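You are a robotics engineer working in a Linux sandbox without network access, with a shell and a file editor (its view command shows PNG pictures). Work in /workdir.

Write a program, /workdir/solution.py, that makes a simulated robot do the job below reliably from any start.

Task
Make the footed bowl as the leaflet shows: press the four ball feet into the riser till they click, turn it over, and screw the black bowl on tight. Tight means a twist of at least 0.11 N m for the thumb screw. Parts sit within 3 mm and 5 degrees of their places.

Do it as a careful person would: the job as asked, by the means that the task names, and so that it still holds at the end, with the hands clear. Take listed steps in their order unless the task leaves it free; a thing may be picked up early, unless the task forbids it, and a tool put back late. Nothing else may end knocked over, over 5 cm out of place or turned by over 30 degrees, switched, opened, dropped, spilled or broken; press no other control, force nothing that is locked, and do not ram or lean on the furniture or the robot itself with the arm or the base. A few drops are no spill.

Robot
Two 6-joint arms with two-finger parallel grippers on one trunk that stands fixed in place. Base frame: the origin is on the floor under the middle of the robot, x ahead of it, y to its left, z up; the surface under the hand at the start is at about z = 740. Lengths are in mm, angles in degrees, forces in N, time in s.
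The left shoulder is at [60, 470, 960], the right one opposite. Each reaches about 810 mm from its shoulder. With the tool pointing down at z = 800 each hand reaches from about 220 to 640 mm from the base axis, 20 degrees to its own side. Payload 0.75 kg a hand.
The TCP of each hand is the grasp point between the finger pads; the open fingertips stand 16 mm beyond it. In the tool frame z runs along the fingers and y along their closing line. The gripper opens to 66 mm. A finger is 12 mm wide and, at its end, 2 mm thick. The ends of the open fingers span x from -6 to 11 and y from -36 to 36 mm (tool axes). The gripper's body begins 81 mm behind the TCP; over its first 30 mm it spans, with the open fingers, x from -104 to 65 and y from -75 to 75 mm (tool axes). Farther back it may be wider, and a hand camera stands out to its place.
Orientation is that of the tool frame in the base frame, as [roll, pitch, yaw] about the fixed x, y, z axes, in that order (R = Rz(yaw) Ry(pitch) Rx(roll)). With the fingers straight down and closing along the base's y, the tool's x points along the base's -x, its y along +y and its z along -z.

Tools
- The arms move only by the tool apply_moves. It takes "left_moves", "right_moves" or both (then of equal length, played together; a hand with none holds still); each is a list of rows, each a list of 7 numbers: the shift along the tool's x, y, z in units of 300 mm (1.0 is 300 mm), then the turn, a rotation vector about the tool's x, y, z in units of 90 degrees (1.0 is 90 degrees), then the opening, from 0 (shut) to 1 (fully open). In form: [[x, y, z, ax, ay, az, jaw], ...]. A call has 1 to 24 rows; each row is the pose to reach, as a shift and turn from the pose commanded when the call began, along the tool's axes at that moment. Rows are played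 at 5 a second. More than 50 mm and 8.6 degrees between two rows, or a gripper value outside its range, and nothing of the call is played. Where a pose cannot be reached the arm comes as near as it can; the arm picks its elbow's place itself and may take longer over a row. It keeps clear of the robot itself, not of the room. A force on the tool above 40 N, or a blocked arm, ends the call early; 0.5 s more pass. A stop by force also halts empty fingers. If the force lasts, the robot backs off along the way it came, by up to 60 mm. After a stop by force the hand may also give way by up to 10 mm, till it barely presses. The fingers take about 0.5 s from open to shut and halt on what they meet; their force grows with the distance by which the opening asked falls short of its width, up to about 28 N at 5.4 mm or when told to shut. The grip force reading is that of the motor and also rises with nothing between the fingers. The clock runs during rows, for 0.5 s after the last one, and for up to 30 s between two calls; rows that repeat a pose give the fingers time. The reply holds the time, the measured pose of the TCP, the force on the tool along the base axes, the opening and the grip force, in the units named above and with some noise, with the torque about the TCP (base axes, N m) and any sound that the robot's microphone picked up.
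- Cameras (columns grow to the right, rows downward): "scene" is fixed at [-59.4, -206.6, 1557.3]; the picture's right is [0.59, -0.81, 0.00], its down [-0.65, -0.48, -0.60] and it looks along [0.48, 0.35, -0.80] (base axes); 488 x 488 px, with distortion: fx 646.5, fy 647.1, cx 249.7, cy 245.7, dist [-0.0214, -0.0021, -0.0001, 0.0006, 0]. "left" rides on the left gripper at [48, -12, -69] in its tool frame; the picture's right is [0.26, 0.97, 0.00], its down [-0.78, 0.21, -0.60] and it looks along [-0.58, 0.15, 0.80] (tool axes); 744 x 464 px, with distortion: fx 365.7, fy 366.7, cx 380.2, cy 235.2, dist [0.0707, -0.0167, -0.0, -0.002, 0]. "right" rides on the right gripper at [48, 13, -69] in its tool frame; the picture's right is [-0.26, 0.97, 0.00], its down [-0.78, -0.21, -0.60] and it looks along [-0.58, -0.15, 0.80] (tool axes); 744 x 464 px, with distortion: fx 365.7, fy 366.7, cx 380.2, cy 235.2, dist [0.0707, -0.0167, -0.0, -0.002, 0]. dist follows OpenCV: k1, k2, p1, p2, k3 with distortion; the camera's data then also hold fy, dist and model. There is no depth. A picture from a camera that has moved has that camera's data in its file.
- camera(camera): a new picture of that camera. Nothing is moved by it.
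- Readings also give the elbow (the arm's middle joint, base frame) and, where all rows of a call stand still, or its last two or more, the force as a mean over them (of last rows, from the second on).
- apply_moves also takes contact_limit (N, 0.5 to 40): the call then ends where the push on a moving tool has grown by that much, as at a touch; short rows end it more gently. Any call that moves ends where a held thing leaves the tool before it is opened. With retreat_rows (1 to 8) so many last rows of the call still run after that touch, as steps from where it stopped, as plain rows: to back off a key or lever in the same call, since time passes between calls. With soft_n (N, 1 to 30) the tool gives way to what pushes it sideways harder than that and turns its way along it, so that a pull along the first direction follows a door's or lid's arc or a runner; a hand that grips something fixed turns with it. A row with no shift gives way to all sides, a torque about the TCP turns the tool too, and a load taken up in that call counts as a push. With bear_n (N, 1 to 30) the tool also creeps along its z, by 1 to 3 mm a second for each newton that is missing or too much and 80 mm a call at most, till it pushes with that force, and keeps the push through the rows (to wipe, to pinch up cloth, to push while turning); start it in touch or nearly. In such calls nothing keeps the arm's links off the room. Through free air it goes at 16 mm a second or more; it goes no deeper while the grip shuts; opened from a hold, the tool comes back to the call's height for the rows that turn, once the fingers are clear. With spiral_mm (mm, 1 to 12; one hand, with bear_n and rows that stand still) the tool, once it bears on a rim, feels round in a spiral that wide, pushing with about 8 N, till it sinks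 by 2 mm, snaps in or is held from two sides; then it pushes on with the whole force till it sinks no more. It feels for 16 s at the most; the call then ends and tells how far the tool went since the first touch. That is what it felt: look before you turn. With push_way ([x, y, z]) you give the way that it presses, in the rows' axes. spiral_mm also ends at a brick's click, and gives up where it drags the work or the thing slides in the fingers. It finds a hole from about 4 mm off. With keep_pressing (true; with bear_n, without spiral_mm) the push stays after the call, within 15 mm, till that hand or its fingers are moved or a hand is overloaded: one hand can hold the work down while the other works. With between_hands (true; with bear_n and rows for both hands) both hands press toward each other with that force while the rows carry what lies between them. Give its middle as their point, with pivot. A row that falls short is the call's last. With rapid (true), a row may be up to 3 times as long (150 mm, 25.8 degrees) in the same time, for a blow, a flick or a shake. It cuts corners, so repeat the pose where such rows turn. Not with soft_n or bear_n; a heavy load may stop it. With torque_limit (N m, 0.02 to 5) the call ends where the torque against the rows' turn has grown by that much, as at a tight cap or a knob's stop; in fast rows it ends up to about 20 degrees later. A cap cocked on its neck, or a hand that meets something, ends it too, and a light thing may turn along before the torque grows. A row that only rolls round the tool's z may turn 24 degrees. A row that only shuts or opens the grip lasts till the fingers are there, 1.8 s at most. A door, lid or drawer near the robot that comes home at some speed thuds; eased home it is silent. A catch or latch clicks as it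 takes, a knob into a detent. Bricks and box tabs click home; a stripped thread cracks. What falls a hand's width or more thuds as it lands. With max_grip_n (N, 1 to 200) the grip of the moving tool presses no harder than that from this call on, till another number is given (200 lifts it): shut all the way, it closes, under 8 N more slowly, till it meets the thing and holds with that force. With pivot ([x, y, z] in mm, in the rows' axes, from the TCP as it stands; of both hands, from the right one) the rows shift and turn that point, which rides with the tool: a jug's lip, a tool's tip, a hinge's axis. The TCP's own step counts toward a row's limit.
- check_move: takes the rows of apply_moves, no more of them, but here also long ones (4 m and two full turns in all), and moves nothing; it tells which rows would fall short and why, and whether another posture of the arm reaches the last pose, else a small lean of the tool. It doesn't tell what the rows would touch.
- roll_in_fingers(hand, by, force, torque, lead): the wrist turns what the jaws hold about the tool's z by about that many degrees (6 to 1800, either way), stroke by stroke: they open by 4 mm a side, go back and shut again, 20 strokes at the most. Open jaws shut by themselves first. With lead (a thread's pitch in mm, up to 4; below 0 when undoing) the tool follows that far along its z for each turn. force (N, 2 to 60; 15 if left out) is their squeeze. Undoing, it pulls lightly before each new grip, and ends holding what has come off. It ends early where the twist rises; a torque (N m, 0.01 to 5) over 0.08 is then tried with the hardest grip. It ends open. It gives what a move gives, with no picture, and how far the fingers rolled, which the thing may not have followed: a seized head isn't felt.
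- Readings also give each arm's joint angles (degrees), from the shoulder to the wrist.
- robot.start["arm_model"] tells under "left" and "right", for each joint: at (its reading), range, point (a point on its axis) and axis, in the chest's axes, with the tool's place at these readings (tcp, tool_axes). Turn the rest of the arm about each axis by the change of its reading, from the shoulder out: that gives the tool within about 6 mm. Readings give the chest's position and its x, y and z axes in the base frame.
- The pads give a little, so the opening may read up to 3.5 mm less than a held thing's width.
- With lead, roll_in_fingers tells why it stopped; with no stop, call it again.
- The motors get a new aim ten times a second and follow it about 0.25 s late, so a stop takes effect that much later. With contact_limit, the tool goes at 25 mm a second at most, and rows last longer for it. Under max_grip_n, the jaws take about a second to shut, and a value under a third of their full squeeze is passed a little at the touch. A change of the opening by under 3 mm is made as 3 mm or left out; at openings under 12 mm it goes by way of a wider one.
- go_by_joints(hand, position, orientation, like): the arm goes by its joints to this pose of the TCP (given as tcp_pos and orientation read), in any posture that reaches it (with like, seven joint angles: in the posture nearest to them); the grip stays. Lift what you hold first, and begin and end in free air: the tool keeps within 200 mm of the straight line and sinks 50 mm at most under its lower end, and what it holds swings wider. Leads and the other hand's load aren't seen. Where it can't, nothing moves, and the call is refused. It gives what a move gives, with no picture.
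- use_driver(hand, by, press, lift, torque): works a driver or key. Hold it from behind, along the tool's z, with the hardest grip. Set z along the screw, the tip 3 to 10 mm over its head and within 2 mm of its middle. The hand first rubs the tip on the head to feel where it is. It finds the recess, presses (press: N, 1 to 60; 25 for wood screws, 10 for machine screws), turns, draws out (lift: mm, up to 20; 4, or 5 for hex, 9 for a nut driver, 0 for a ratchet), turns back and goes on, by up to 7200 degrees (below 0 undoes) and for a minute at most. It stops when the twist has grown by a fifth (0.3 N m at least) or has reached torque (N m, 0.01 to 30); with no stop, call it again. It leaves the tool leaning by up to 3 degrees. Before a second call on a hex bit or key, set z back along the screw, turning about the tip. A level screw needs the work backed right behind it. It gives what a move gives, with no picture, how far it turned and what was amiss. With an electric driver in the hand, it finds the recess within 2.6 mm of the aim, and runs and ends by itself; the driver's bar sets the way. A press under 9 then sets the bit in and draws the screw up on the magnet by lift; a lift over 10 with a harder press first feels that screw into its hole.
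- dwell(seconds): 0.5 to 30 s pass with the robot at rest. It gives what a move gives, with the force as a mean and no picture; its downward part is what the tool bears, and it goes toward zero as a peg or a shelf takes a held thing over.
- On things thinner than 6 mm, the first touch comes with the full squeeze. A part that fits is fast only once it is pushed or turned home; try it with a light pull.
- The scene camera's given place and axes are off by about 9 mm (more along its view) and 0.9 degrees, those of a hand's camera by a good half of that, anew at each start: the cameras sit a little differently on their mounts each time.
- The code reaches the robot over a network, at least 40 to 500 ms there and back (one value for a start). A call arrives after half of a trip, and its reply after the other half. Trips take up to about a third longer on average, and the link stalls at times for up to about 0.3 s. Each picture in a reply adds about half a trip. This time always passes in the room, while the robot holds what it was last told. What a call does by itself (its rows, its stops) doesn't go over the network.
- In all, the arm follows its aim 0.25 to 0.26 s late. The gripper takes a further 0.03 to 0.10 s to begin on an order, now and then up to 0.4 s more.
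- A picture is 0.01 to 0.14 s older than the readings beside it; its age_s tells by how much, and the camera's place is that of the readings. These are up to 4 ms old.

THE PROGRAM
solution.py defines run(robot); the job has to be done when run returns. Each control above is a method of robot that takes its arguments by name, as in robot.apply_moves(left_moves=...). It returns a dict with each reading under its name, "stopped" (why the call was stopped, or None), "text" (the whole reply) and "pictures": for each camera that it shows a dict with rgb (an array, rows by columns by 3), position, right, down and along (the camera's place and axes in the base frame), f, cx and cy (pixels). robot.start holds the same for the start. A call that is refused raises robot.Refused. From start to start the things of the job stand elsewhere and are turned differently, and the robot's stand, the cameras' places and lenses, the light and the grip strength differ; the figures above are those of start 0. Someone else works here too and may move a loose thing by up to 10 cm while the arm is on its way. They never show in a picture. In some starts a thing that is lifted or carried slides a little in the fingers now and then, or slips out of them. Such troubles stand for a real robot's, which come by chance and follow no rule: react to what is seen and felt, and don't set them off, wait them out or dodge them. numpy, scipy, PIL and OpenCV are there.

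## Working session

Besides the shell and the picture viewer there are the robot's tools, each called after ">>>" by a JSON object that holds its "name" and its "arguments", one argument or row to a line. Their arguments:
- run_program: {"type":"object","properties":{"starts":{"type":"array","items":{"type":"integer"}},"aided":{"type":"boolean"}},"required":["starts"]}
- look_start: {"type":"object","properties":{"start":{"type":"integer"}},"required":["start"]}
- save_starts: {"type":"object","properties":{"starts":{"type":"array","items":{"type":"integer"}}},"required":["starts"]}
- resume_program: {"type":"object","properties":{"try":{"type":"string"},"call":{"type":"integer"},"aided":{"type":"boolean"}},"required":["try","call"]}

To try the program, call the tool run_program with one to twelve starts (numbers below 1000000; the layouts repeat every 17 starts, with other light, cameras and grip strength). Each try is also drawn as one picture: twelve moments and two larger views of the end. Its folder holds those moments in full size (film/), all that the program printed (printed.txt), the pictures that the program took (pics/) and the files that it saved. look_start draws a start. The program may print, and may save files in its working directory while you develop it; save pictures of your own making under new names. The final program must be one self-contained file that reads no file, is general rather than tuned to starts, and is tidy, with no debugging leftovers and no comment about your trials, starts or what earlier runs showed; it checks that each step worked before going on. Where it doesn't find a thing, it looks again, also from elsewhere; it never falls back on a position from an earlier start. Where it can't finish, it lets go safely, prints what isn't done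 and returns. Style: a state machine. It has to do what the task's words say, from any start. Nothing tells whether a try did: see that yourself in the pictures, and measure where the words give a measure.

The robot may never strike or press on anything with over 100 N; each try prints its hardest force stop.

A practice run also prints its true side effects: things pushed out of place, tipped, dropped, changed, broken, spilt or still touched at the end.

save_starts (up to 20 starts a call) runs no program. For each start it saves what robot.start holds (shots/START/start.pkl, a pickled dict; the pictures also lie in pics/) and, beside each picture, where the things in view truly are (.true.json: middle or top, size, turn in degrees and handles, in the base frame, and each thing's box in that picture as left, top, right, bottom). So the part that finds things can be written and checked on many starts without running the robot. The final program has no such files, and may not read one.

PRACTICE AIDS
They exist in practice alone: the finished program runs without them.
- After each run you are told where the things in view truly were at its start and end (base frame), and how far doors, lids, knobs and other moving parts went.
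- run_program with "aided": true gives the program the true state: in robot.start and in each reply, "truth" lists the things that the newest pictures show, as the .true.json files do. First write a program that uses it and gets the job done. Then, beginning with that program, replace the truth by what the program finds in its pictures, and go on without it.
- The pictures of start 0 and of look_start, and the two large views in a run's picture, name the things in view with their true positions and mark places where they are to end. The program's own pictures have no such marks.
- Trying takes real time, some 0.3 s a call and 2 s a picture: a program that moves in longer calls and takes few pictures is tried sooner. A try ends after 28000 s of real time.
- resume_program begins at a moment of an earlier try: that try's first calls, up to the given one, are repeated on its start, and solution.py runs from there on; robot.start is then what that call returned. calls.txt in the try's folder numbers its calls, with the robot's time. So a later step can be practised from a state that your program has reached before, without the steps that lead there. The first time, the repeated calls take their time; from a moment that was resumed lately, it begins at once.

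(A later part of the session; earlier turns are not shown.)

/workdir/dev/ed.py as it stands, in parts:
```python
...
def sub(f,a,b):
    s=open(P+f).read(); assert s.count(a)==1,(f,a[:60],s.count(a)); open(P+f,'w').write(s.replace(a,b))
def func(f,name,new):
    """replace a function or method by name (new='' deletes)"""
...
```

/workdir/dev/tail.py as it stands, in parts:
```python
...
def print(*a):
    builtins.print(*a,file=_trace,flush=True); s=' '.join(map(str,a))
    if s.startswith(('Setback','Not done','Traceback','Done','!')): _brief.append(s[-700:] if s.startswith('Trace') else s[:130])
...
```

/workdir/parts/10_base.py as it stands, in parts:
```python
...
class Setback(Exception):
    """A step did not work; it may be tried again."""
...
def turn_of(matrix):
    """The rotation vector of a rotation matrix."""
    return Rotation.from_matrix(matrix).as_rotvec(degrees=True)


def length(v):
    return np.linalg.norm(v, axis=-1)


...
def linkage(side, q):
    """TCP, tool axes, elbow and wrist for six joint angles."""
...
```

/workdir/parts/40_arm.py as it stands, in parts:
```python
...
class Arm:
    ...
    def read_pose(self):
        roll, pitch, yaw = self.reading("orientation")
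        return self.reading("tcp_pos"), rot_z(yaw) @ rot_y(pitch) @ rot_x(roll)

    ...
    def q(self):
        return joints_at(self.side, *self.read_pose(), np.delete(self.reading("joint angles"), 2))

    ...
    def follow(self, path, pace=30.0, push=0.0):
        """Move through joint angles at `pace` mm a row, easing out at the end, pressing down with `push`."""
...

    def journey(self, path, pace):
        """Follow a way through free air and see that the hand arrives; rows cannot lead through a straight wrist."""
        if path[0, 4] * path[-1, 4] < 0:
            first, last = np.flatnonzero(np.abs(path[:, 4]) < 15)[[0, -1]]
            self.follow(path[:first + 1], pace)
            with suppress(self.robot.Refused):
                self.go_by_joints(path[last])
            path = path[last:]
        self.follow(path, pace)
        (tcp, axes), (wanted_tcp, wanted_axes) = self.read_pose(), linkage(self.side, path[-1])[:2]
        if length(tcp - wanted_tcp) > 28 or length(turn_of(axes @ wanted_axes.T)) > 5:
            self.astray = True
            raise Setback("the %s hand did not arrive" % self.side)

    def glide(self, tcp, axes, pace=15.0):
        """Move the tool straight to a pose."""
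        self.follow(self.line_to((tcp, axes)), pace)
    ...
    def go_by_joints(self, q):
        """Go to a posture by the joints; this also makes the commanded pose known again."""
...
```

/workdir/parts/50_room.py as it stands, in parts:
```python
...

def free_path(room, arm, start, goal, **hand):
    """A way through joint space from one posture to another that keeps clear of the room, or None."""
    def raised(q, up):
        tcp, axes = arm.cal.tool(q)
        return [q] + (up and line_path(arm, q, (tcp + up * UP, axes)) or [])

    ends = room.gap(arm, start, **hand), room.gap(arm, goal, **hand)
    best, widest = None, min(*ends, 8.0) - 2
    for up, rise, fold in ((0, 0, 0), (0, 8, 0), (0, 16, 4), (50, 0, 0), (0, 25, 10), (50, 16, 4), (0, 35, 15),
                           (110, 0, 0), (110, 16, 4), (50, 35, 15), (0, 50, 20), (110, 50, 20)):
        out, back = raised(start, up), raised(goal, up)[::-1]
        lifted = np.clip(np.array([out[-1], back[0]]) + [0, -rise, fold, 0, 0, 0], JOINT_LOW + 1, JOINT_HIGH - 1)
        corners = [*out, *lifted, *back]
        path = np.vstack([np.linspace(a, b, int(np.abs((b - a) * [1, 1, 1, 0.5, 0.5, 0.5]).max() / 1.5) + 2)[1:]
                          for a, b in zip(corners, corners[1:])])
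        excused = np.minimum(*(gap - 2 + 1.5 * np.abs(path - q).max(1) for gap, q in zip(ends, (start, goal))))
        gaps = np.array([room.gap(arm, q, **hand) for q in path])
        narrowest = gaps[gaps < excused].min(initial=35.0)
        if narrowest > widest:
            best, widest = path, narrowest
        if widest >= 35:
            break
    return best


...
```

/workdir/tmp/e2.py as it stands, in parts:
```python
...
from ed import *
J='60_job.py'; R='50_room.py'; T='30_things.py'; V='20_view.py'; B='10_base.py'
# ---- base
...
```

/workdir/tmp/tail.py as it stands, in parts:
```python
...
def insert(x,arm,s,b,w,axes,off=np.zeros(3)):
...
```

```bash
cd /workdir; sed -n 480,820p parts/60_job.py
```

```text
        self.notice_bowl(arm.look())
        self.close_in(arm, reach.axes, held.centre, spot + 0.5 * UP)
        self.let_go(38)
        self.laid.append(spot)
        if held.name == "screw":
            self.note_screw(spot)
            return State.TAKE_SCREW
        self.note_feet(self.feet + [spot])
        return State.TAKE_FOOT

    def let_go(self, opening):
        """Open the holding hand and draw it back along its fingers."""
        arm, self.held = self.held.arm, None
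        arm.grip(opening, 3)
        arm.back_off(45, [-arm.pose()[1][:, 2], UP])

    def fit_foot(self):
        """Set the held foot's pin into an empty socket and press it till it clicks."""
        room, held = self.room, self.held
        arm, options = held.arm, []
        for socket in socket_places(self.riser, self.heading)[~self.filled]:
            reach = best_reach(room, arm, socket + SEATED * UP, held.centre, held.upright(10),
                               rise=25, back=35, opening=32, skip=["riser"])
            if reach:
                options.append((reach.cost - span(socket, SHOULDER[arm.side]) / 20, socket, reach))
        if not options:
            raise Setback("no socket can be reached with this foot")
        _, socket, reach = min(options, key=lambda o: o[0])
        self.travel(arm, reach.standoff, 25.0)
        socket = find_hole(arm.look(), socket, SOCKET_R, 8.0)
        print("   socket", socket, "gap %.1f cost %.1f" % (reach.gap, reach.cost))  #dev
        if socket is None:
            raise Setback("the socket is not where it was")
        arm.clicked = False
        tip, socket = self.feel_into(socket, reach.axes, 6.2, lambda view, guess: find_hole(view, guess, SOCKET_R, 8.0),
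                                     SOCKET_BEYOND)
        self.press_home(arm, tip.goal_for(at_height(socket, tip.place()[2] - 1)), held.centre)
        if arm.clicked:
            self.clicked.append(socket)
        self.let_go(34)
        self.laid = []
        return State.CHECK_RISER

    def feel_into(self, mouth, axes, depth, locate, beyond=0.0):
        """Aim the held foot or screw at a hole by pictures and feel its tip in; gives the tip and the hole's place."""
        held = self.held
        arm = held.arm
        for attempt in range(8):
            arm.glide(mouth + 14.5 * UP - axes @ held.tip, axes, 6)
            view = arm.look()
            seen = locate(view, mouth)
            print("   hole", seen)  #dev
            mouth = mouth if seen is None else seen
            if held.name == "foot":
                self.measure_pin(view, pale=False)
            else:
                self.measure_screw(view)
            if abs(held.way[1]) > 0.3:
                raise Setback("the %s has turned in the fingers" % held.name)
            axes = swing(axes @ held.way, -UP) @ axes
            arm.glide(mouth + 9 * UP - axes @ held.tip, axes, 6)
            tip = Feeler(arm, axes, held.tip)
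            away = bearing(mouth - view.pos)
            offset = beyond * level(away) + 0.6 * np.sqrt(attempt) * level(away + 137.5 * (attempt - 1))
            if tip.feel_in(mouth + offset, depth):
                return tip, mouth
            arm.shift(10 * UP, 6)
        raise Setback("the %s did not find its hole" % held.name)

    @staticmethod
    def press_home(arm, goal, point):
        """Press down harder and harder till a click is heard, and ease off."""
        for push in range(6, 61, 3):
            if arm.clicked or arm.reading("wrist_force")[2] > 33 or arm.lead() > 56:
                break
            arm.step(goal, push, point)
        print("   pushed", push, arm.clicked, arm.reading("wrist_force"), arm.where(point))  #dev
        arm.step(goal)

    def press_feet(self):
        """Press with the fingertips on the feet that were not heard to click."""
        arm = self.left
        for k in np.flatnonzero(self.filled):
            socket = socket_places(self.riser, self.heading)[k]
            if any(span(socket, place) < 15 for place in self.clicked):
                continue
            choices = [(axes, lean / 10) for axes, lean in LEVEL_GRIPS if lean < 30]
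            ball = socket + SEATED * UP
            reach = best_reach(self.room, arm, ball, BALL_PRESS, choices, rise=30, opening=0, skip=[("fitted", k)])
            if reach is None:
                raise Setback("a foot cannot be reached to press it")
            arm.opening = 0
            self.travel(arm, reach.standoff, opening=0)
            self.close_in(arm, reach.axes, BALL_PRESS, ball + 4 * UP)
            self.close_in(arm, reach.axes, BALL_PRESS, ball + UP)
            arm.clicked = False
            self.press_home(arm, arm.goal, BALL_PRESS)
            self.clicked.append(socket)
            arm.shift(30 * UP)
        self.clicked = list(socket_places(self.riser, self.heading)[self.filled])
        return State.CHECK_RISER

    # ---- turning the riser over

    @staticmethod
    def ball_poses(place, heading, keys):
        """Tool poses that hold a ball at (distance ahead, height, lean) keys."""
        return [(at_height(place, MAT_Z + height) + ahead * level(heading) - tool_axes(heading, lean) @ BALL_GRIP,
                 tool_axes(heading, lean)) for ahead, height, lean in keys]

    def landings(self):
        """Free places for the turned riser with their costs, the best first: both hands are to work there."""
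        room = self.room
        spots = level_grid(at_height(self.riser, MAT_Z + 5), 180, 20.0)
        space = room.to_things(spots - 60 * UP, RISER_PARTS)
        costs = (span(spots, self.riser) / 150 + np.maximum(span(spots, SHOULDER["left"]) - 490, 0) / 25
                 + np.maximum(95 - space, 0) / 15 + np.maximum(115 - room.to_leaflet(spots), 0) / 15)
        if "screw" in room.things and span(room.things["screw"][0], SHOULDER["left"]) > 640:
            costs += np.maximum(span(spots, SHOULDER["right"]) - 630, 0) / 20
        free = (space > RISER_R + 12) & (room.inside_mat(spots) > RISER_R + 20)
        return sorted(zip(costs[free], spots[free]), key=lambda o: o[0])

    def tipping_ways(self, arm, place):
        """The (cost, heading, first posture) of the ways in which an arm can tip the riser onto a place."""
        room, ways = self.room, []
        for heading in range(-180, 180, 15):
            track = place + np.outer([30, 75], level(heading))
            if (room.to_things(track - 15 * UP, RISER_PARTS) < [RISER_R + 5, 35]).any() or room.inside_mat(track[1]) < 25:
                continue
            poses = self.ball_poses(place, heading, TIP_ONTO_RIM + TIP_OVER + TIP_DOWN + SLIP_OUT)
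            lowest = [q for q in arm.cal.postures(*poses[-3]) if room.gap(arm, q, 34, RISER_PARTS) > 2]
            for first in arm.cal.postures(*poses[0]) if lowest else []:
                path = line_path(arm, first, *poses)
                gap = min(room.gap(arm, q, 34, RISER_PARTS) for q in path) if path else 0
                if gap > 2:
                    ways.append((max(strain(q) for q in path) + 2 * max(1 - gap / 8, 0), heading, first))
        return sorted(ways, key=lambda way: way[0])

    def lifting_way(self, arm, place, heading, first):
        """The best ball to lift the riser by: cost, ball, its grasp, and the poses on to where the tipping begins."""
        best = None
        for k, socket in enumerate(socket_places(self.riser, self.heading)):
            outward, ball = self.heading + 90 * k, socket + SEATED * UP
            swerve = (heading - outward + 180) % 360 - 180
            for lean in (-25, -12, 0, 12):
                reach = best_reach(self.room, arm, ball, BALL_GRIP, [(tool_axes(outward, lean), (lean + 25) / 30)],
                                   back=45, opening=36, skip=["riser", ("fitted", k)])
                if reach is None:
                    continue
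                start, end = ball - 25 * level(outward), place + TIP_ONTO_RIM[0][0] * level(heading)
                poses = self.ball_poses(start, outward, [(12, 80, lean), (0, 122, max(lean, 0))])
                for share in np.linspace(0.2, 1, 5):
                    poses += self.ball_poses(start + share * (end - start), outward + share * swerve,
                                             [(0, 122, share * TIP_ONTO_RIM[0][2])])
                path = line_path(arm, reach.standoff, (ball - reach.axes @ BALL_GRIP, reach.axes), *poses)
                if path and np.abs(path[-1] - first).max() < 20:
                    cost = reach.cost + max(strain(q) for q in path) + abs(swerve) / 90
                    if not best or cost < best[0]:
                        best = cost, ball, reach, poses
        return best

    def turn_over(self):
        """Lift the riser by a ball, stand it on its rim, and tip it over onto its feet."""
        arm, best = self.left, None
        for cost, place in self.landings()[:40]:
            if best and cost > best[0] - 1.5:
                break
            for extra, heading, first in self.tipping_ways(arm, place)[:3]:
                lift = self.lifting_way(arm, place, heading, first)
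                if lift and (not best or cost + extra + lift[0] < best[0]):
                    best = cost + extra + lift[0], place, heading, *lift[1:]
        if best is None:
            raise Setback("no room to turn the riser over")
        _, place, heading, ball, reach, poses = best
        print("   tip onto", place, heading, "cost %.1f" % best[0], "ball", ball, "lean %.0f" % angle_between(reach.axes[:, 2], -UP))  #dev
        arm.opening = 36
        self.travel(arm, reach.standoff, opening=36)
        view = arm.look()
        seen = fit_ball(view, ball)
        if seen is None:
            raise Setback("the riser is not where it was")
        ball = view.on_level(view.project(seen), ball[2])
        arm.glide(ball - reach.axes @ (BALL_GRIP + [0, 0, 15]), reach.axes, 10)
        self.close_in(arm, reach.axes, BALL_GRIP, ball)
        self.grasp(Hold(arm, "riser", BALL_GRIP, UP), 20, 25.5)
        self.tipped = True
        self.probe(arm, "gripped")  #dev
        arm.follow(arm.line_to(*poses), 10)
        self.probe(arm, "hanging")  #dev
        arm.follow(arm.line_to(*self.ball_poses(place, heading, TIP_ONTO_RIM)), 6)
        self.probe(arm, "on rim")  #dev
        arm.follow(arm.line_to(*self.ball_poses(place, heading, TIP_OVER)), 6, push=3.0)
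        self.probe(arm, "over")  #dev
        arm.follow(arm.line_to(*self.ball_poses(place, heading, TIP_DOWN)), 6)
        self.probe(arm, "down")  #dev
        self.held = None
        arm.grip(34, 3)
        self.probe(arm, "open")  #dev
        arm.follow(arm.line_to(*self.ball_poses(place, heading, SLIP_OUT)), 6)
        self.probe(arm, "out")  #dev
        self.turned = True
        self.note_riser(at_height(place, STANDING_TOP))
        return State.CHECK_TOP

    def check_top(self):
        """See that the riser stands on its feet, and measure it."""
        view = self.look_at(self.left, self.riser, 225)
        top = fit_riser(view, self.riser, 45.0)
        if top is None or balls_on(view, top - 11 * UP):
            raise Setback("the riser does not stand on its feet")
        self.note_riser(top)
        print("top", top, find_insert(view, top, 6.0))  #dev
        return State.TAKE_BOWL

    # ---- the bowl

    def sight_bowl(self):
        """The middle of the bowl's rim and its axis, from two sides; also sees whether the screw is in it."""
        if "bowl" not in self.room.things:
            raise Setback("the bowl was not seen")
        views = self.look_twice(self.room.things["bowl"][0], 215, self.left)
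        rim, axis, share = fit_bowl(views, self.room.things["bowl"][0], UP, 14.0, 15.0)
        print("bowl", rim, axis * 57.3, share * 100)  #dev
        if share < 0.5:
            raise Setback("the bowl is not where it was")
        self.screw_in = self.bowl_on and "screw" not in self.room.things and self.screw_stands(views, rim, axis)
        holes = [(view, find_bowl_hole(view, rim - BOWL_FLOOR * axis, axis, 5.0)) for view in views]
        holes = [(view, view.project(hole)) for view, hole in holes if hole is not None and not self.screw_in]
        if holes:
            rim, axis, _ = fit_bowl(views, rim, axis, 4.0, 5.0, more=lambda top, way: np.tile(np.concatenate(
                [view.project(top - BOWL_FLOOR * way) - pixel for view, pixel in holes]), 4))
        print("    ", rim, axis * 57.3, len(holes), self.screw_in)  #dev
        self.note_bowl(rim)
        return rim, axis

    def screw_stands(self, views, rim, axis):
        """Whether the screw stands in the bowl's hole; if it lies in the bowl, its place is noted."""
        top = rim - (BOWL_ON_RISER - SCREW_SET + SCREW_TRAVEL / 2) * axis
        pose = find_screw(views, top, rim[2] - BOWL_FLOOR, 28.0)
        if pose and (abs(pose[1][2]) < 0.7 or span(pose[0], top) > 10):
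            self.note_screw(pose[0] - HEAD_H / 2 * pose[1])
            return False
        return has_head(views, top - 2 * axis)

    def take_bowl(self):
        """Pick the bowl up by its wall."""
        arm, best = self.left, None
        rim, axis = self.sight_bowl()
        for lean in (0, 10, 20, 30):
            grasp = rot_y(WALL_SLOPE) @ tool_axes(90, lean)
            hold = Hold(arm, "bowl", WALL_GRIP - WALL_SPOT @ grasp, -UP @ grasp)
            choices = [(swing(UP, axis) @ rot_z(heading) @ grasp, abs(lean - 10) / 12) for heading in range(0, 360, 15)]
            reach = best_reach(self.room, arm, rim, hold.centre, choices, back=50, margin=20, opening=28, skip=["bowl"])
            onward = reach and self.seating_reach(hold)
            if onward and (not best or reach.cost + onward.cost < best[0]):
                best = reach.cost + onward.cost, reach, hold
        if best is None:
            raise Setback("the bowl stands where the hand cannot take it")
        _, reach, hold = best
        print("   grasp cost %.1f" % best[0], reach.axes[:, 2], hold.centre)  #dev
        arm.opening = 28
        self.travel(arm, reach.standoff, opening=28)
        rim, _, share = fit_bowl([arm.look()], rim, axis, 6.0, 1.0)
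        print("   again", rim, share * 100)  #dev
        if share < 0.4:
            raise Setback("the bowl is not where it was")
        arm.glide(rim - reach.axes @ (hold.centre + [0, 0, 20]), reach.axes, 10)
        self.close_in(arm, reach.axes, hold.centre, rim)
        self.grasp(hold, 0.5, 9)
        self.bowl_on = False
        del self.room.things["bowl"]
        tcp, axes = arm.pose()
        hold.centre, hold.way = WALL_GRIP + BOWL_DROOP @ (hold.centre - WALL_GRIP) - [0, 2, 0], BOWL_DROOP @ hold.way
        arm.glide(tcp + 70 * UP, swing(axes @ hold.way, -UP) @ axes, 8)
        return State.SET_BOWL

    def seating_reach(self, hold):
        return best_reach(self.room, hold.arm, self.riser, hold.tip, hold.upright(15), rise=40, margin=20,
                          opening=28, skip=["riser", "bowl"], load=hold.load)

    def measure_bowl(self, usual):
        """See how the bowl sits in the hand."""
        held = self.held
        held.centre, held.way = fit_held_bowl(held.arm.look(), *usual) or (held.centre, held.way)
        print("   in hand", held.centre, held.way * 57.3, "foot", held.tip, held.arm.width)  #dev

    def sight_riser_past_bowl(self):
        held = self.held
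        arm = held.arm
        reach = best_reach(self.room, arm, self.riser, arm.cal.mount + 225 * PAST_BOWL, held.upright(15),
                           margin=20, opening=28, load=held.load)
        if reach is None:
            raise Setback("no place to look at the riser from")
        self.travel(arm, reach.standoff, 15.0)
        top = find_insert(arm.look(), self.riser, 25.0)
        print("   riser", top, "was", self.riser)  #dev
        if top is None:
            raise Setback("the riser is not where it was")
        self.note_riser(top)

    def set_bowl(self):
        """Dip the near edge of the held bowl's foot into the riser's seat, draw it to the seat's wall, and lower the rest."""
        held = self.held
        arm, usual = held.arm, (held.centre, held.way)
        self.sight_riser_past_bowl()
        self.measure_bowl(usual)
        reach = self.seating_reach(held)
        if reach is None:
            raise Setback("the bowl cannot be brought to the riser")
        self.travel(arm, reach.standoff, 15.0)
        draw = level(bearing(reach.axes @ (WALL_GRIP - held.centre)))

        def pose(height, along, tilt):
            """The tool's pose with the foot's near edge that far over the riser and along from its seated place."""
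            way = unit(-UP - np.tan(np.radians(tilt)) * draw)
            axes = swing(reach.axes @ held.way, way) @ reach.axes
            foot = self.riser + height * UP + (FOOT_R + along) * draw - FOOT_R * swing(-UP, way) @ draw
            return foot - axes @ held.tip, axes

        for height in (20, 7):
            self.measure_bowl(usual)
            tcp, axes = pose(height, -8, 8)
            self.close_in(arm, axes, held.tip, tcp + axes @ held.tip)
        self.probe(arm, "over", ("black bowl", "round riser"), held.tip)  #dev
        for key in ((-4.5, -8, 8), (-4.5, 9, 8), (-3.5, 9, 3)):
            arm.glide(*pose(*key), 3)
            self.probe(arm, "seat", ("black bowl", "round riser"), held.tip)  #dev
        self.let_go(26)
        self.bowl_on, self.insert_offset = True, -2 * draw
        self.note_riser(self.riser + 5 * draw)
        self.note_bowl(at_height(self.riser, BOWL_ON_RISER))
        return State.CHECK_BOWL

    def check_bowl(self):
        """See that the bowl sits level in the seat."""
        rim, axis = self.sight_bowl()
        if rim[2] < BOWL_ON_RISER - 15:
            raise Setback("the bowl is not on the riser")
        if not self.screw_in and angle_between(axis, UP) > 2.6 + 0.3 * self.retakes:
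            self.retakes += 1
            return State.TAKE_BOWL
```

```bash
cd /workdir; sed -n 820,1112p parts/60_job.py
```

```text
            return State.TAKE_BOWL
        self.note_riser(at_height(rim, STANDING_TOP))
        return State.TIGHTEN if self.screw_in else State.TAKE_SCREW

    # ---- the screw

    def screw_reach(self, hold):
        return best_reach(self.room, hold.arm, at_height(self.riser, SCREW_SET - SCREW_H), hold.tip, hold.upright(15),
                          rise=60, margin=20, opening=36, skip=["riser", "bowl"])

    def sight_screw(self, place):
        """The middle of the screw's head and the way it points, if it stands in its holder or lies near a place."""
        views, floor = self.look_twice(place, 165), self.room.floor(place)
        top = find_standing_screw(views, at_height(place, SCREW_TOP), 20.0, 6.0) if floor <= MAT_Z else None
        print("   screw", top, fit_screw.last)  #dev
        if top is not None:
            self.holder = at_height(top, SCREW_TOP - COLLAR_DEPTH)
            self.note_screw(at_height(top, SCREW_TOP - HEAD_H / 2), HEAD_H / 2)
            return self.room.things["screw"][0], -UP
        pose = self.turned and find_screw(views, at_height(place, SCREW_TOP), floor, 20.0)
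        print("   loose screw", pose, fit_screw.last)  #dev
        if not pose:
            return None
        self.note_screw(pose[0] - HEAD_H / 2 * pose[1])
        return self.room.things["screw"][0], -pose[1]

    @staticmethod
    def sight_head(arm, top, slack, height_slack):
        """The middle of the top of the upright screw's head."""
        top = find_standing_screw([arm.look()], top, slack, height_slack)
        print("   head", top, fit_screw.last)  #dev
        if top is None:
            raise Setback("the screw is not where it was")
        return top

    def take_screw(self):
        """Draw the thumb screw out of its holder by its head; one that lies loose is first put back there."""
        seen = "screw" in self.room.things and self.sight_screw(self.room.things["screw"][0])
        if not seen or self.holder is None:
            self.room.things.pop("screw", None)
            raise Setback("the screw was not seen")
        if seen[1][2] > -1:
            return self.take_loose_screw(*seen)
        top, best = at_height(self.holder, SCREW_TOP), None
        for arm in (self.left, self.right):
            for lean in (24, 32):
                hold = Hold(arm, "screw", HEAD_GRIP, -UP @ tool_axes(0, lean))
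                choices = [(tool_axes(heading, lean), lean / 16) for heading in range(0, 360, 15)]
                reach = best_reach(self.room, arm, top - HEAD_H / 2 * UP, HEAD_GRIP, choices, rise=35, back=20,
                                   opening=44, skip=["screw"])
                onward = reach and self.screw_reach(hold)
                if onward and (not best or reach.cost + onward.cost < best[0]):
                    best = reach.cost + onward.cost, reach, hold
        if best is None:
            raise Setback("the screw stands where no hand can take it")
        _, reach, hold = best
        arm = hold.arm
        print("screw", arm.side, "cost %.1f" % best[0], hold.way)  #dev
        arm.opening = 44
        self.travel(arm, reach.standoff, opening=44)
        for height, slack in ((16, 10.0), (0, 4.0)):
            top = self.sight_head(arm, top, slack, 0.3)
            self.close_in(arm, reach.axes, HEAD_GRIP, top + (height - HEAD_H / 2) * UP)
        self.grasp(hold, 21, 27.5)
        del self.room.things["screw"]
        arm.shift(16 * UP, 4)
        arm.shift(35 * UP)
        return State.SET_SCREW

    def take_loose_screw(self, middle, way):
        way = unit(way * [1, 1, abs(way[2]) > 0.2])

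        def sight(view, guess):
            pose = fit_screw([view], [(guess - HEAD_H / 2 * way, -way)], np.array([6.0, 6.0, 0.4]), 4.0)
            print("   loose", pose, fit_screw.last)  #dev
            if pose is None:
                raise Setback("the screw is not where it was")
            return pose[0] - HEAD_H / 2 * pose[1]

        fitting = self.pick_up("screw", "screw", middle, way, sight)
        del self.room.things["screw"]
        self.measure_screw(self.held.arm.look())
        return State.STAND_SCREW if fitting else State.LAY_DOWN

    def measure_screw(self, view):
        """See how the screw sits in the hand; it may have slid or swung between the pads."""
        held = self.held
        tcp, axes = view.tool
        guesses = [(held.centre + [x, 0, z], held.way) for x in (0, -7, 7) for z in (0, -7, 7)]
        guesses += [(held.centre, rot_y(angle) @ held.way) for angle in (-18, 18)]
        pose = fit_screw([view], [(tcp + axes @ (centre - HEAD_H / 2 * way), -axes @ way) for centre, way in guesses], 4.0, 6.0)
        if pose:
            held.centre, held.way = (pose[0] - HEAD_H / 2 * pose[1] - tcp) @ axes, -pose[1] @ axes
        print("   in hand", held.centre, held.way * 57.3, held.tip, fit_screw.last)  #dev

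    def stand_screw(self):
        """Stand the held screw in its holder."""
        held = self.held
        arm = held.arm
        reach = best_reach(self.room, arm, at_height(self.holder, SCREW_TOP - SCREW_H + 2), held.tip, held.upright(15),
                           rise=35, back=30, opening=38)
        if reach is None:
            raise Setback("the screw cannot be brought to its holder")
        self.travel(arm, reach.standoff, 25.0)
        mouth = find_hole(arm.look(), self.holder, HOLDER_HOLE_R, 10.0)
        if mouth is None:
            raise Setback("the screw's holder is not where it was")
        _, mouth = self.feel_into(mouth, reach.axes, 7.0, lambda view, guess: find_hole(view, guess, HOLDER_HOLE_R, 4.0))
        self.let_go(38)
        self.note_screw(at_height(mouth, SCREW_TOP - HEAD_H / 2), HEAD_H / 2)
        return State.CHECK_BOWL

    def set_screw(self):
        """Put the screw through the bowl's floor and stand it in the riser's thread."""
        held = self.held
        arm, reach = held.arm, self.screw_reach(held)
        if reach is None:
            raise Setback("the screw cannot be brought to the bowl")
        self.travel(arm, reach.standoff, 25.0)
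        view = arm.look()
        rim, _, share = fit_bowl([view], at_height(self.riser, BOWL_ON_RISER), UP, np.array([8.0, 8.0, 0.5]), 0.3)
        print("   rim", rim, share * 100)  #dev
        if share < (0.2 if span(rim, self.riser) < 6 else 0.4):
            raise Setback("the bowl is not where it was")
        self.measure_screw(view)
        if angle_between(held.way, UP) > 38:
            return State.STAND_SCREW
        mouth, axes = at_height(rim, BOWL_ON_RISER - BOWL_FLOOR), swing(reach.axes @ held.way, -UP) @ reach.axes
        arm.glide(mouth + 26 * UP - axes @ held.tip, axes, 8)
        seen = find_bowl_hole(arm.look(), mouth, UP, 5.0)
        tip, mouth = self.feel_into(mouth if seen is None else seen, axes, 3.0,
                                    lambda view, guess: find_bowl_hole(view, guess, UP, 2.5))
        for step in range(6):
            tip.circle(mouth + self.insert_offset - 5 * UP, step)
            print("      ", tip.place() - mouth)  #dev
        tip.aim(at_height(mouth + self.insert_offset, tip.place()[2]))
        self.probe(arm, "set", ("thumb screw", "black bowl", "round riser"), held.tip)  #dev
        self.held, self.screw_in = None, True
        arm.grip(40, 3)
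        arm.shift(70 * UP)
        return State.TIGHTEN

    def over_screw(self, top):
        """Bring a hand straight over the screw with its wrist wound back; gives the arm and its own friction."""
        options = [(strain(q * [1, 1, 1, 1, 1, 0]) + abs(q[5] + 157 * HANDED[arm.side]) / 5 + (arm is self.right), arm, q)
                   for arm in (self.left, self.right) for heading in range(0, 360, 5)
                   if arm.cal.postures(top - 12 * UP, tool_axes(heading))
                   for q in arm.cal.postures(top + 50 * UP, tool_axes(heading)) if abs(q[3]) < 90]
        if not options:
            raise Setback("no hand reaches straight over the screw")
        _, arm, q = min(options, key=lambda o: o[0])
        arm.opening = 44
        self.travel(arm, q, opening=44)
        return arm, np.mean([arm.twist(5.5, rest=1) for _ in range(4)])

    @staticmethod
    def stroke(arm, idle):
        """Turn the held head on by a stroke, or till it is tight; gives the angle and the last twist."""
        turned, twists = 0.0, [0.0] * 3
        while turned < STROKE and np.mean(twists[-3:]) < TIGHT_TWIST:
            by = min(15.0 if twists[-1] > 0.1 else 45.0, STROKE - turned)
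            twists.append(arm.twist(by, rest=1) - idle)
            turned += by
        print("   stroke", turned, "idle %.3f" % idle, *("%.2f" % t for t in twists[3:]), arm.reading("wrist_force"), arm.width)  #dev
        return turned, np.mean(twists[-3:])

    def tighten(self):
        """Turn the screw stroke by stroke, pressing down so that the riser does not turn along."""
        top = at_height(self.riser, SCREW_SET - SCREW_TRAVEL / 2)
        arm, idle = self.over_screw(top)
        axes = tool_axes(bearing(-arm.pose()[1][:, 0]))
        top = self.sight_head(arm, top, 7.0, 2.0)
        self.close_in(arm, axes, TWIST_GRIP, top + 13 * UP)
        push, heights = 15.0, []
        while not self.tight:
            top = self.sight_head(arm, top, 4.0, 1.0)
            heights.append(top[2])
            if len(heights) > 16:
                raise Setback("the screw does not go in")
            self.close_in(arm, axes, TWIST_GRIP, top - HEAD_H / 2 * UP)
            arm.shut_on("screw", 21, 27.5)
            if len(heights) % 4 == 0 and heights[-4] - heights[-1] < 0.8 and top[2] > SCREW_SET - 2:
                head = Feeler(arm, axes, TWIST_GRIP)
                for step in range(10):
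                    head.circle(top - HEAD_H / 2 * UP, step)
            for share in (0.5, 1.0):
                arm.step(arm.goal, share * push, TWIST_GRIP)
            turned, twist = self.stroke(arm, idle)
            self.probe(arm, "turned", ("thumb screw", "round riser"), TWIST_GRIP)  #dev
            arm.step(arm.goal)
            stiff = twist >= (TIGHT_TWIST if push < 25 else 0.13)
            self.tight = stiff and top[2] < max(SCREW_SET, heights[0]) - 2.6
            if stiff and not self.tight:        # stuck high up, so cross-threaded: turn it out again
                arm.twist(-turned)
                turned = 0.0
            arm.grip(31, 2)                     # wider, the fingertips would jam in the bowl's floor
            arm.shift(7 * UP, 6)
            if not self.tight:
                arm.opening, push = 40, min(push + 5 * (twist > 0.08), 25.0)
                for _ in range(2):
                    arm.twist(-turned / 2)
        arm.shift(70 * UP)
        self.note_riser(at_height(top, STANDING_TOP))
        self.note_bowl(at_height(top, BOWL_ON_RISER))
        return State.FINISH

    def finish(self):
        """See that the bowl stands level with the screw in it, and take the hands away."""
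        rim, axis = self.sight_bowl()
        if not self.screw_in or angle_between(axis, UP) > 5:
            self.tight = False
            raise Setback("the bowl is not screwed on")
        self.park(self.left)
        self.park(self.right)
        return State.DONE

    # ---- setbacks

    def withdraw(self, arm):
        """Take a hand up out of the work, with what it still holds."""
        if arm.astray:
            arm.go_by_joints(arm.q)
        held = self.held if self.held and self.held.arm is arm else None
        if held and held.name == "riser" and arm.width > held.width / 2:
            arm.shift(min(MAT_Z + 92 - arm.where(BALL_GRIP)[2], 0) * UP, 6)
        if held and (arm.width < held.width / 2 or held.name == "riser"):
            self.held = held = None
        tcp, axes = arm.pose()
        if tcp[2] < BOWL_ON_RISER + 20:
            if not held and arm.opening == 0:
                arm.grip(min(arm.width + 10, FULL_OPEN), 3)
            arm.back_off(55, [UP, -axes[:, 2]] if held or self.bowl_on else [unit(UP - axes[:, 2]), UP, -axes[:, 2]])

    def put_down(self):
        """Put the held bowl or screw back where it was taken from, or lay a foot or a screw held askew on the mat."""
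        held = self.held
        if held.name == "bowl":
            arm = held.arm
            tcp, axes = arm.cal.tool(held.home)
            self.travel(arm, (line_path(arm, held.home, (tcp + 60 * UP, axes)) or [held.home])[-1], 15.0)
            self.close_in(arm, axes, np.zeros(3), tcp + 15 * UP)
            arm.glide(tcp, axes, 4)
            self.let_go(held.width + 18)
        elif held.name == "screw" and angle_between(held.way, UP) < 57:
            self.stand_screw()
        else:
            self.lay_down()

    def recover(self):
        """Get the hands clear, put down what they hold, and look afresh."""
        for arm in (self.left, self.right):
            self.withdraw(arm)
        if self.held:
            self.put_down()
        return State.SURVEY

    def give_up(self):
        for step in (self.recover, lambda: self.park(self.left), lambda: self.park(self.right)):
            self.attempt(step)
        steps = {"the four feet pressed into the riser": len(self.clicked) >= 4 or self.turned,
                 "the riser turned over": self.turned, "the bowl set on the riser": self.bowl_on,
                 "the screw tightened": self.tight}
        print("Not done: " + (", ".join(step for step, done in steps.items() if not done) or "the last check"))

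    def attempt(self, step):
        """What a step returns, or None after a setback."""
        try:
            return step()
        except (Setback, self.robot.Refused, ValueError, cv2.error) as trouble:
            if not isinstance(trouble, Setback): print(traceback.format_exc())  #dev
            print("Setback in %s: %s" % (step.__name__, trouble))
            self.setbacks += 1
            return None

    def run(self):
        state = State.SURVEY
        furthest = 0
        for _ in range(200):
            self.entering(state)  #dev
            state = self.attempt(getattr(self, state.name.lower())) or State.RECOVER
            if state is State.DONE:
                print("Done: the footed bowl is made.")
                return
            progress = len(self.clicked) + self.turned + self.bowl_on + self.screw_in
            if progress > furthest:
                furthest, self.setbacks = progress, 0
            if self.setbacks >= 8:
                break
        self.give_up()


def run(robot):
    Job(robot).run()
```

```bash
cd /workdir; cat dev/ed.py; cat dev/build.py; cat dev/t.sh; cat tmp/r3.py; ls runs 2>/dev/null | tail -3; ls
```

```text
P='/workdir/parts/'
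def sub(f,a,b):
    s=open(P+f).read(); assert s.count(a)==1,(f,a[:60],s.count(a)); open(P+f,'w').write(s.replace(a,b))
def func(f,name,new):
    """replace a function or method by name (new='' deletes)"""
    import re
    L=open(P+f).read().split('\n'); idx=[i for i,l in enumerate(L) if re.match(r'\s*def %s\('%name,l)]; assert len(idx)==1,(f,name,idx)
    i=idx[0]; ind=len(L[i])-len(L[i].lstrip()); j=i+1
    while j<len(L) and (not L[j].strip() or len(L[j])-len(L[j].lstrip())>ind): j+=1
    while not L[j-1].strip(): j-=1
    if not new:
        while j<len(L) and not L[j].strip(): j+=1
    L[i:j]=new.strip('\n').split('\n') if new else []
    open(P+f,'w').write('\n'.join(L))
import glob,sys,re
src=''.join(open(f).read() for f in sorted(glob.glob('/workdir/parts/*.py'))).rstrip()+'\n'
open('/workdir/dev/core.py','w').write(src)
if len(sys.argv)>1:
    if sys.argv[1]=='final':
        src=''.join(l for l in src.splitlines(True) if not l.rstrip().endswith('#dev'))
    else:
        src+='\n\n'+open('/workdir/dev/tail.py').read()+'\n'+'\n'.join(sys.argv[2:])+'\n'
    open('/workdir/solution.py','w').write(src)
#!/bin/bash
# usage: t.sh run grep-pattern [head]
grep -E "$2" /workdir/runs/$1/trace.txt | sed -E 's/([0-9]\.[0-9]{2})[0-9]+/\1/g; s/ +/ /g; s/array|np.float64//g; s/\[ /[/g' | cut -c1-${4:-140} | head -${3:-60}
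import sys,glob,os; sys.path.insert(0,'/workdir/dev')
from harness import *
import numpy as np, core
np.set_printoptions(precision=0,suppress=True,linewidth=200)
for run in sorted(glob.glob('runs/034_*')):
    run=os.path.basename(run)
    for side in ('left','right'):
        L=joint_log(run,side); last=None; out=[]
        for e in L:
            q=e['q']
            if last is not None and (np.sign(q[4])!=np.sign(last[4]) or 'out of reach' in e['r']['text']): out.append('#%d %s>%s%s'%(e['n'],last[3:],q[3:],' OUT' if 'out of reach' in e['r']['text'] else ''))
            last=q
        if out: print(run[4:],side,len(out),'; '.join(out[:5]).replace('.',''))
041_start27
042_start24
043_start16
__pycache__
dev
parts
pics
runs
shots
solution.py
start0
tmp
```

```bash
cd /workdir; cp -r parts tmp/parts_bak4; python3 - <<'E'
import sys; sys.path.insert(0,'dev')
from ed import *
func('40_arm.py','journey','''
    def journey(self, path, pace):
        """Follow a way through free air and see that the hand arrives; rows lead badly through a straight wrist."""
        for k in np.flatnonzero(path[:-1, 4] * path[1:, 4] < 0)[:1]:
            first, last = np.flatnonzero(np.abs(np.delete(path - path[k], 4, 1)).max(1) < 0.01)[[0, -1]]
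            self.follow(path[:first + 1], pace)
            with suppress(self.robot.Refused):
                self.go_by_joints(path[last])
                print("   crossed", path[first], path[last], self.q)  #dev
            path = path[last:]
        self.follow(path, pace)
        (tcp, axes), (wanted_tcp, wanted_axes) = self.read_pose(), linkage(self.side, path[-1])[:2]
        if length(tcp - wanted_tcp) > 28 or length(turn_of(axes @ wanted_axes.T)) > 5:
            self.astray = True
            raise Setback("the %s hand did not arrive" % self.side)
''')
sub('50_room.py','''        corners = [*out, *lifted, *back]
''','''        corners = [*out, lifted[0], *wrist_flip(*lifted), lifted[1], *back]
''')
sub('50_room.py','''def free_path(room''','''def wrist_flip(a, b):
    """If the way between two postures straightens the wrist: two postures on it between which that joint alone moves."""
    if a[4] * b[4] >= 0:
        return []
    middle = a + (b - a) * a[4] / (a[4] - b[4])
    return [np.r_[middle[:4], np.clip(q[4], -18, 18), middle[5]] for q in (a, b)]


def free_path(room''')
E
python3 dev/build.py dev; cat dev/tail.py | head -80; df -h /workdir | tail -1
```

```text
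import sys; sys.path.insert(0,'/workdir/dev')
from harness import Logged, snap, unsnap
import traceback, time, builtins
np.set_printoptions(precision=1,suppress=True,linewidth=200)
RESUME=None; STOP=None; _trace=open('trace.txt','w'); _brief=[]
def print(*a):
    builtins.print(*a,file=_trace,flush=True); s=' '.join(map(str,a))
    if s.startswith(('Setback','Not done','Traceback','Done','!')): _brief.append(s[-700:] if s.startswith('Trace') else s[:130])
_look=Arm.look
def look(arm):
    v=_look(arm); w=copy.copy(v); w.rgb=v.rgb.astype(np.uint8); del w.soft, w.light
    f=sys._getframe(1); tag=f.f_code.co_name+'<'+f.f_back.f_code.co_name
    arm.robot.note('view',dict(tag=tag,side=arm.side,v=w.__dict__,truth=arm.robot.truth,width=arm.width,n=arm.robot.n,frame=arm.cal.frame(arm.cal.x),fits=(arm.cal.grid_fits,arm.cal.finger_fits))); return v
Arm.look=look
class Halt(Exception): pass
def entering(job,state):
    n=job.robot.n; print('--',state.name,'#%d'%n,'t%.0f'%job.robot.t); snap('%03d_%s.state'%(n,state.name),job,globals())
    if state.name==STOP: raise Halt
def probe(job,arm,tag,names=('round riser',),point=None):
    if job.robot.start.get('truth') is None: return
    arm.look(); p,R=arm.pose()
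    print('   .',tag,'#%d'%job.robot.n,p+R@(BALL_GRIP if point is None else point),'F',arm.reading('wrist_force'),'w',arm.width,[(t['centre'],t['tilt'],t['yaw']) for t in job.robot.truth if t['name'] in names])
Job.entering=entering; Job.probe=probe
def run(robot):
    robot=Logged(robot)
    if RESUME:
        job=unsnap('/workdir/runs/'+RESUME+'.state',globals(),robot); robot.n=int(RESUME.split('/')[1].split('_')[0])
        if 'PATCH' in globals(): PATCH(job)
        first=State[RESUME.split('/')[1].split('_',1)[1]]
        def once(): del job.survey; return first
        if 'EXPERIMENT' not in globals(): job.survey=once
        Job.entering=lambda j,s: None if 'survey' in j.__dict__ else entering(j,s)
    else: job=Job(robot)
    try: EXPERIMENT(job) if 'EXPERIMENT' in globals() else job.run()
    except Halt: pass
    except Exception: print(traceback.format_exc())
    builtins.print('\n'.join(_brief[-6:]))
/dev/vda        252G   43G   39G  53% /
```

```bash
cd /workdir; python3 - <<'E'
import sys; sys.path.insert(0,'dev')
from ed import *
sub('40_arm.py','np.flatnonzero(path[:-1, 4] * path[1:, 4] < 0)[:1]','np.flatnonzero(np.diff(path[:, 4] > 0))[:1]')
E
python3 dev/build.py dev; python3 -c "import ast;ast.parse(open('solution.py').read())"
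```

```text
(no output)
```

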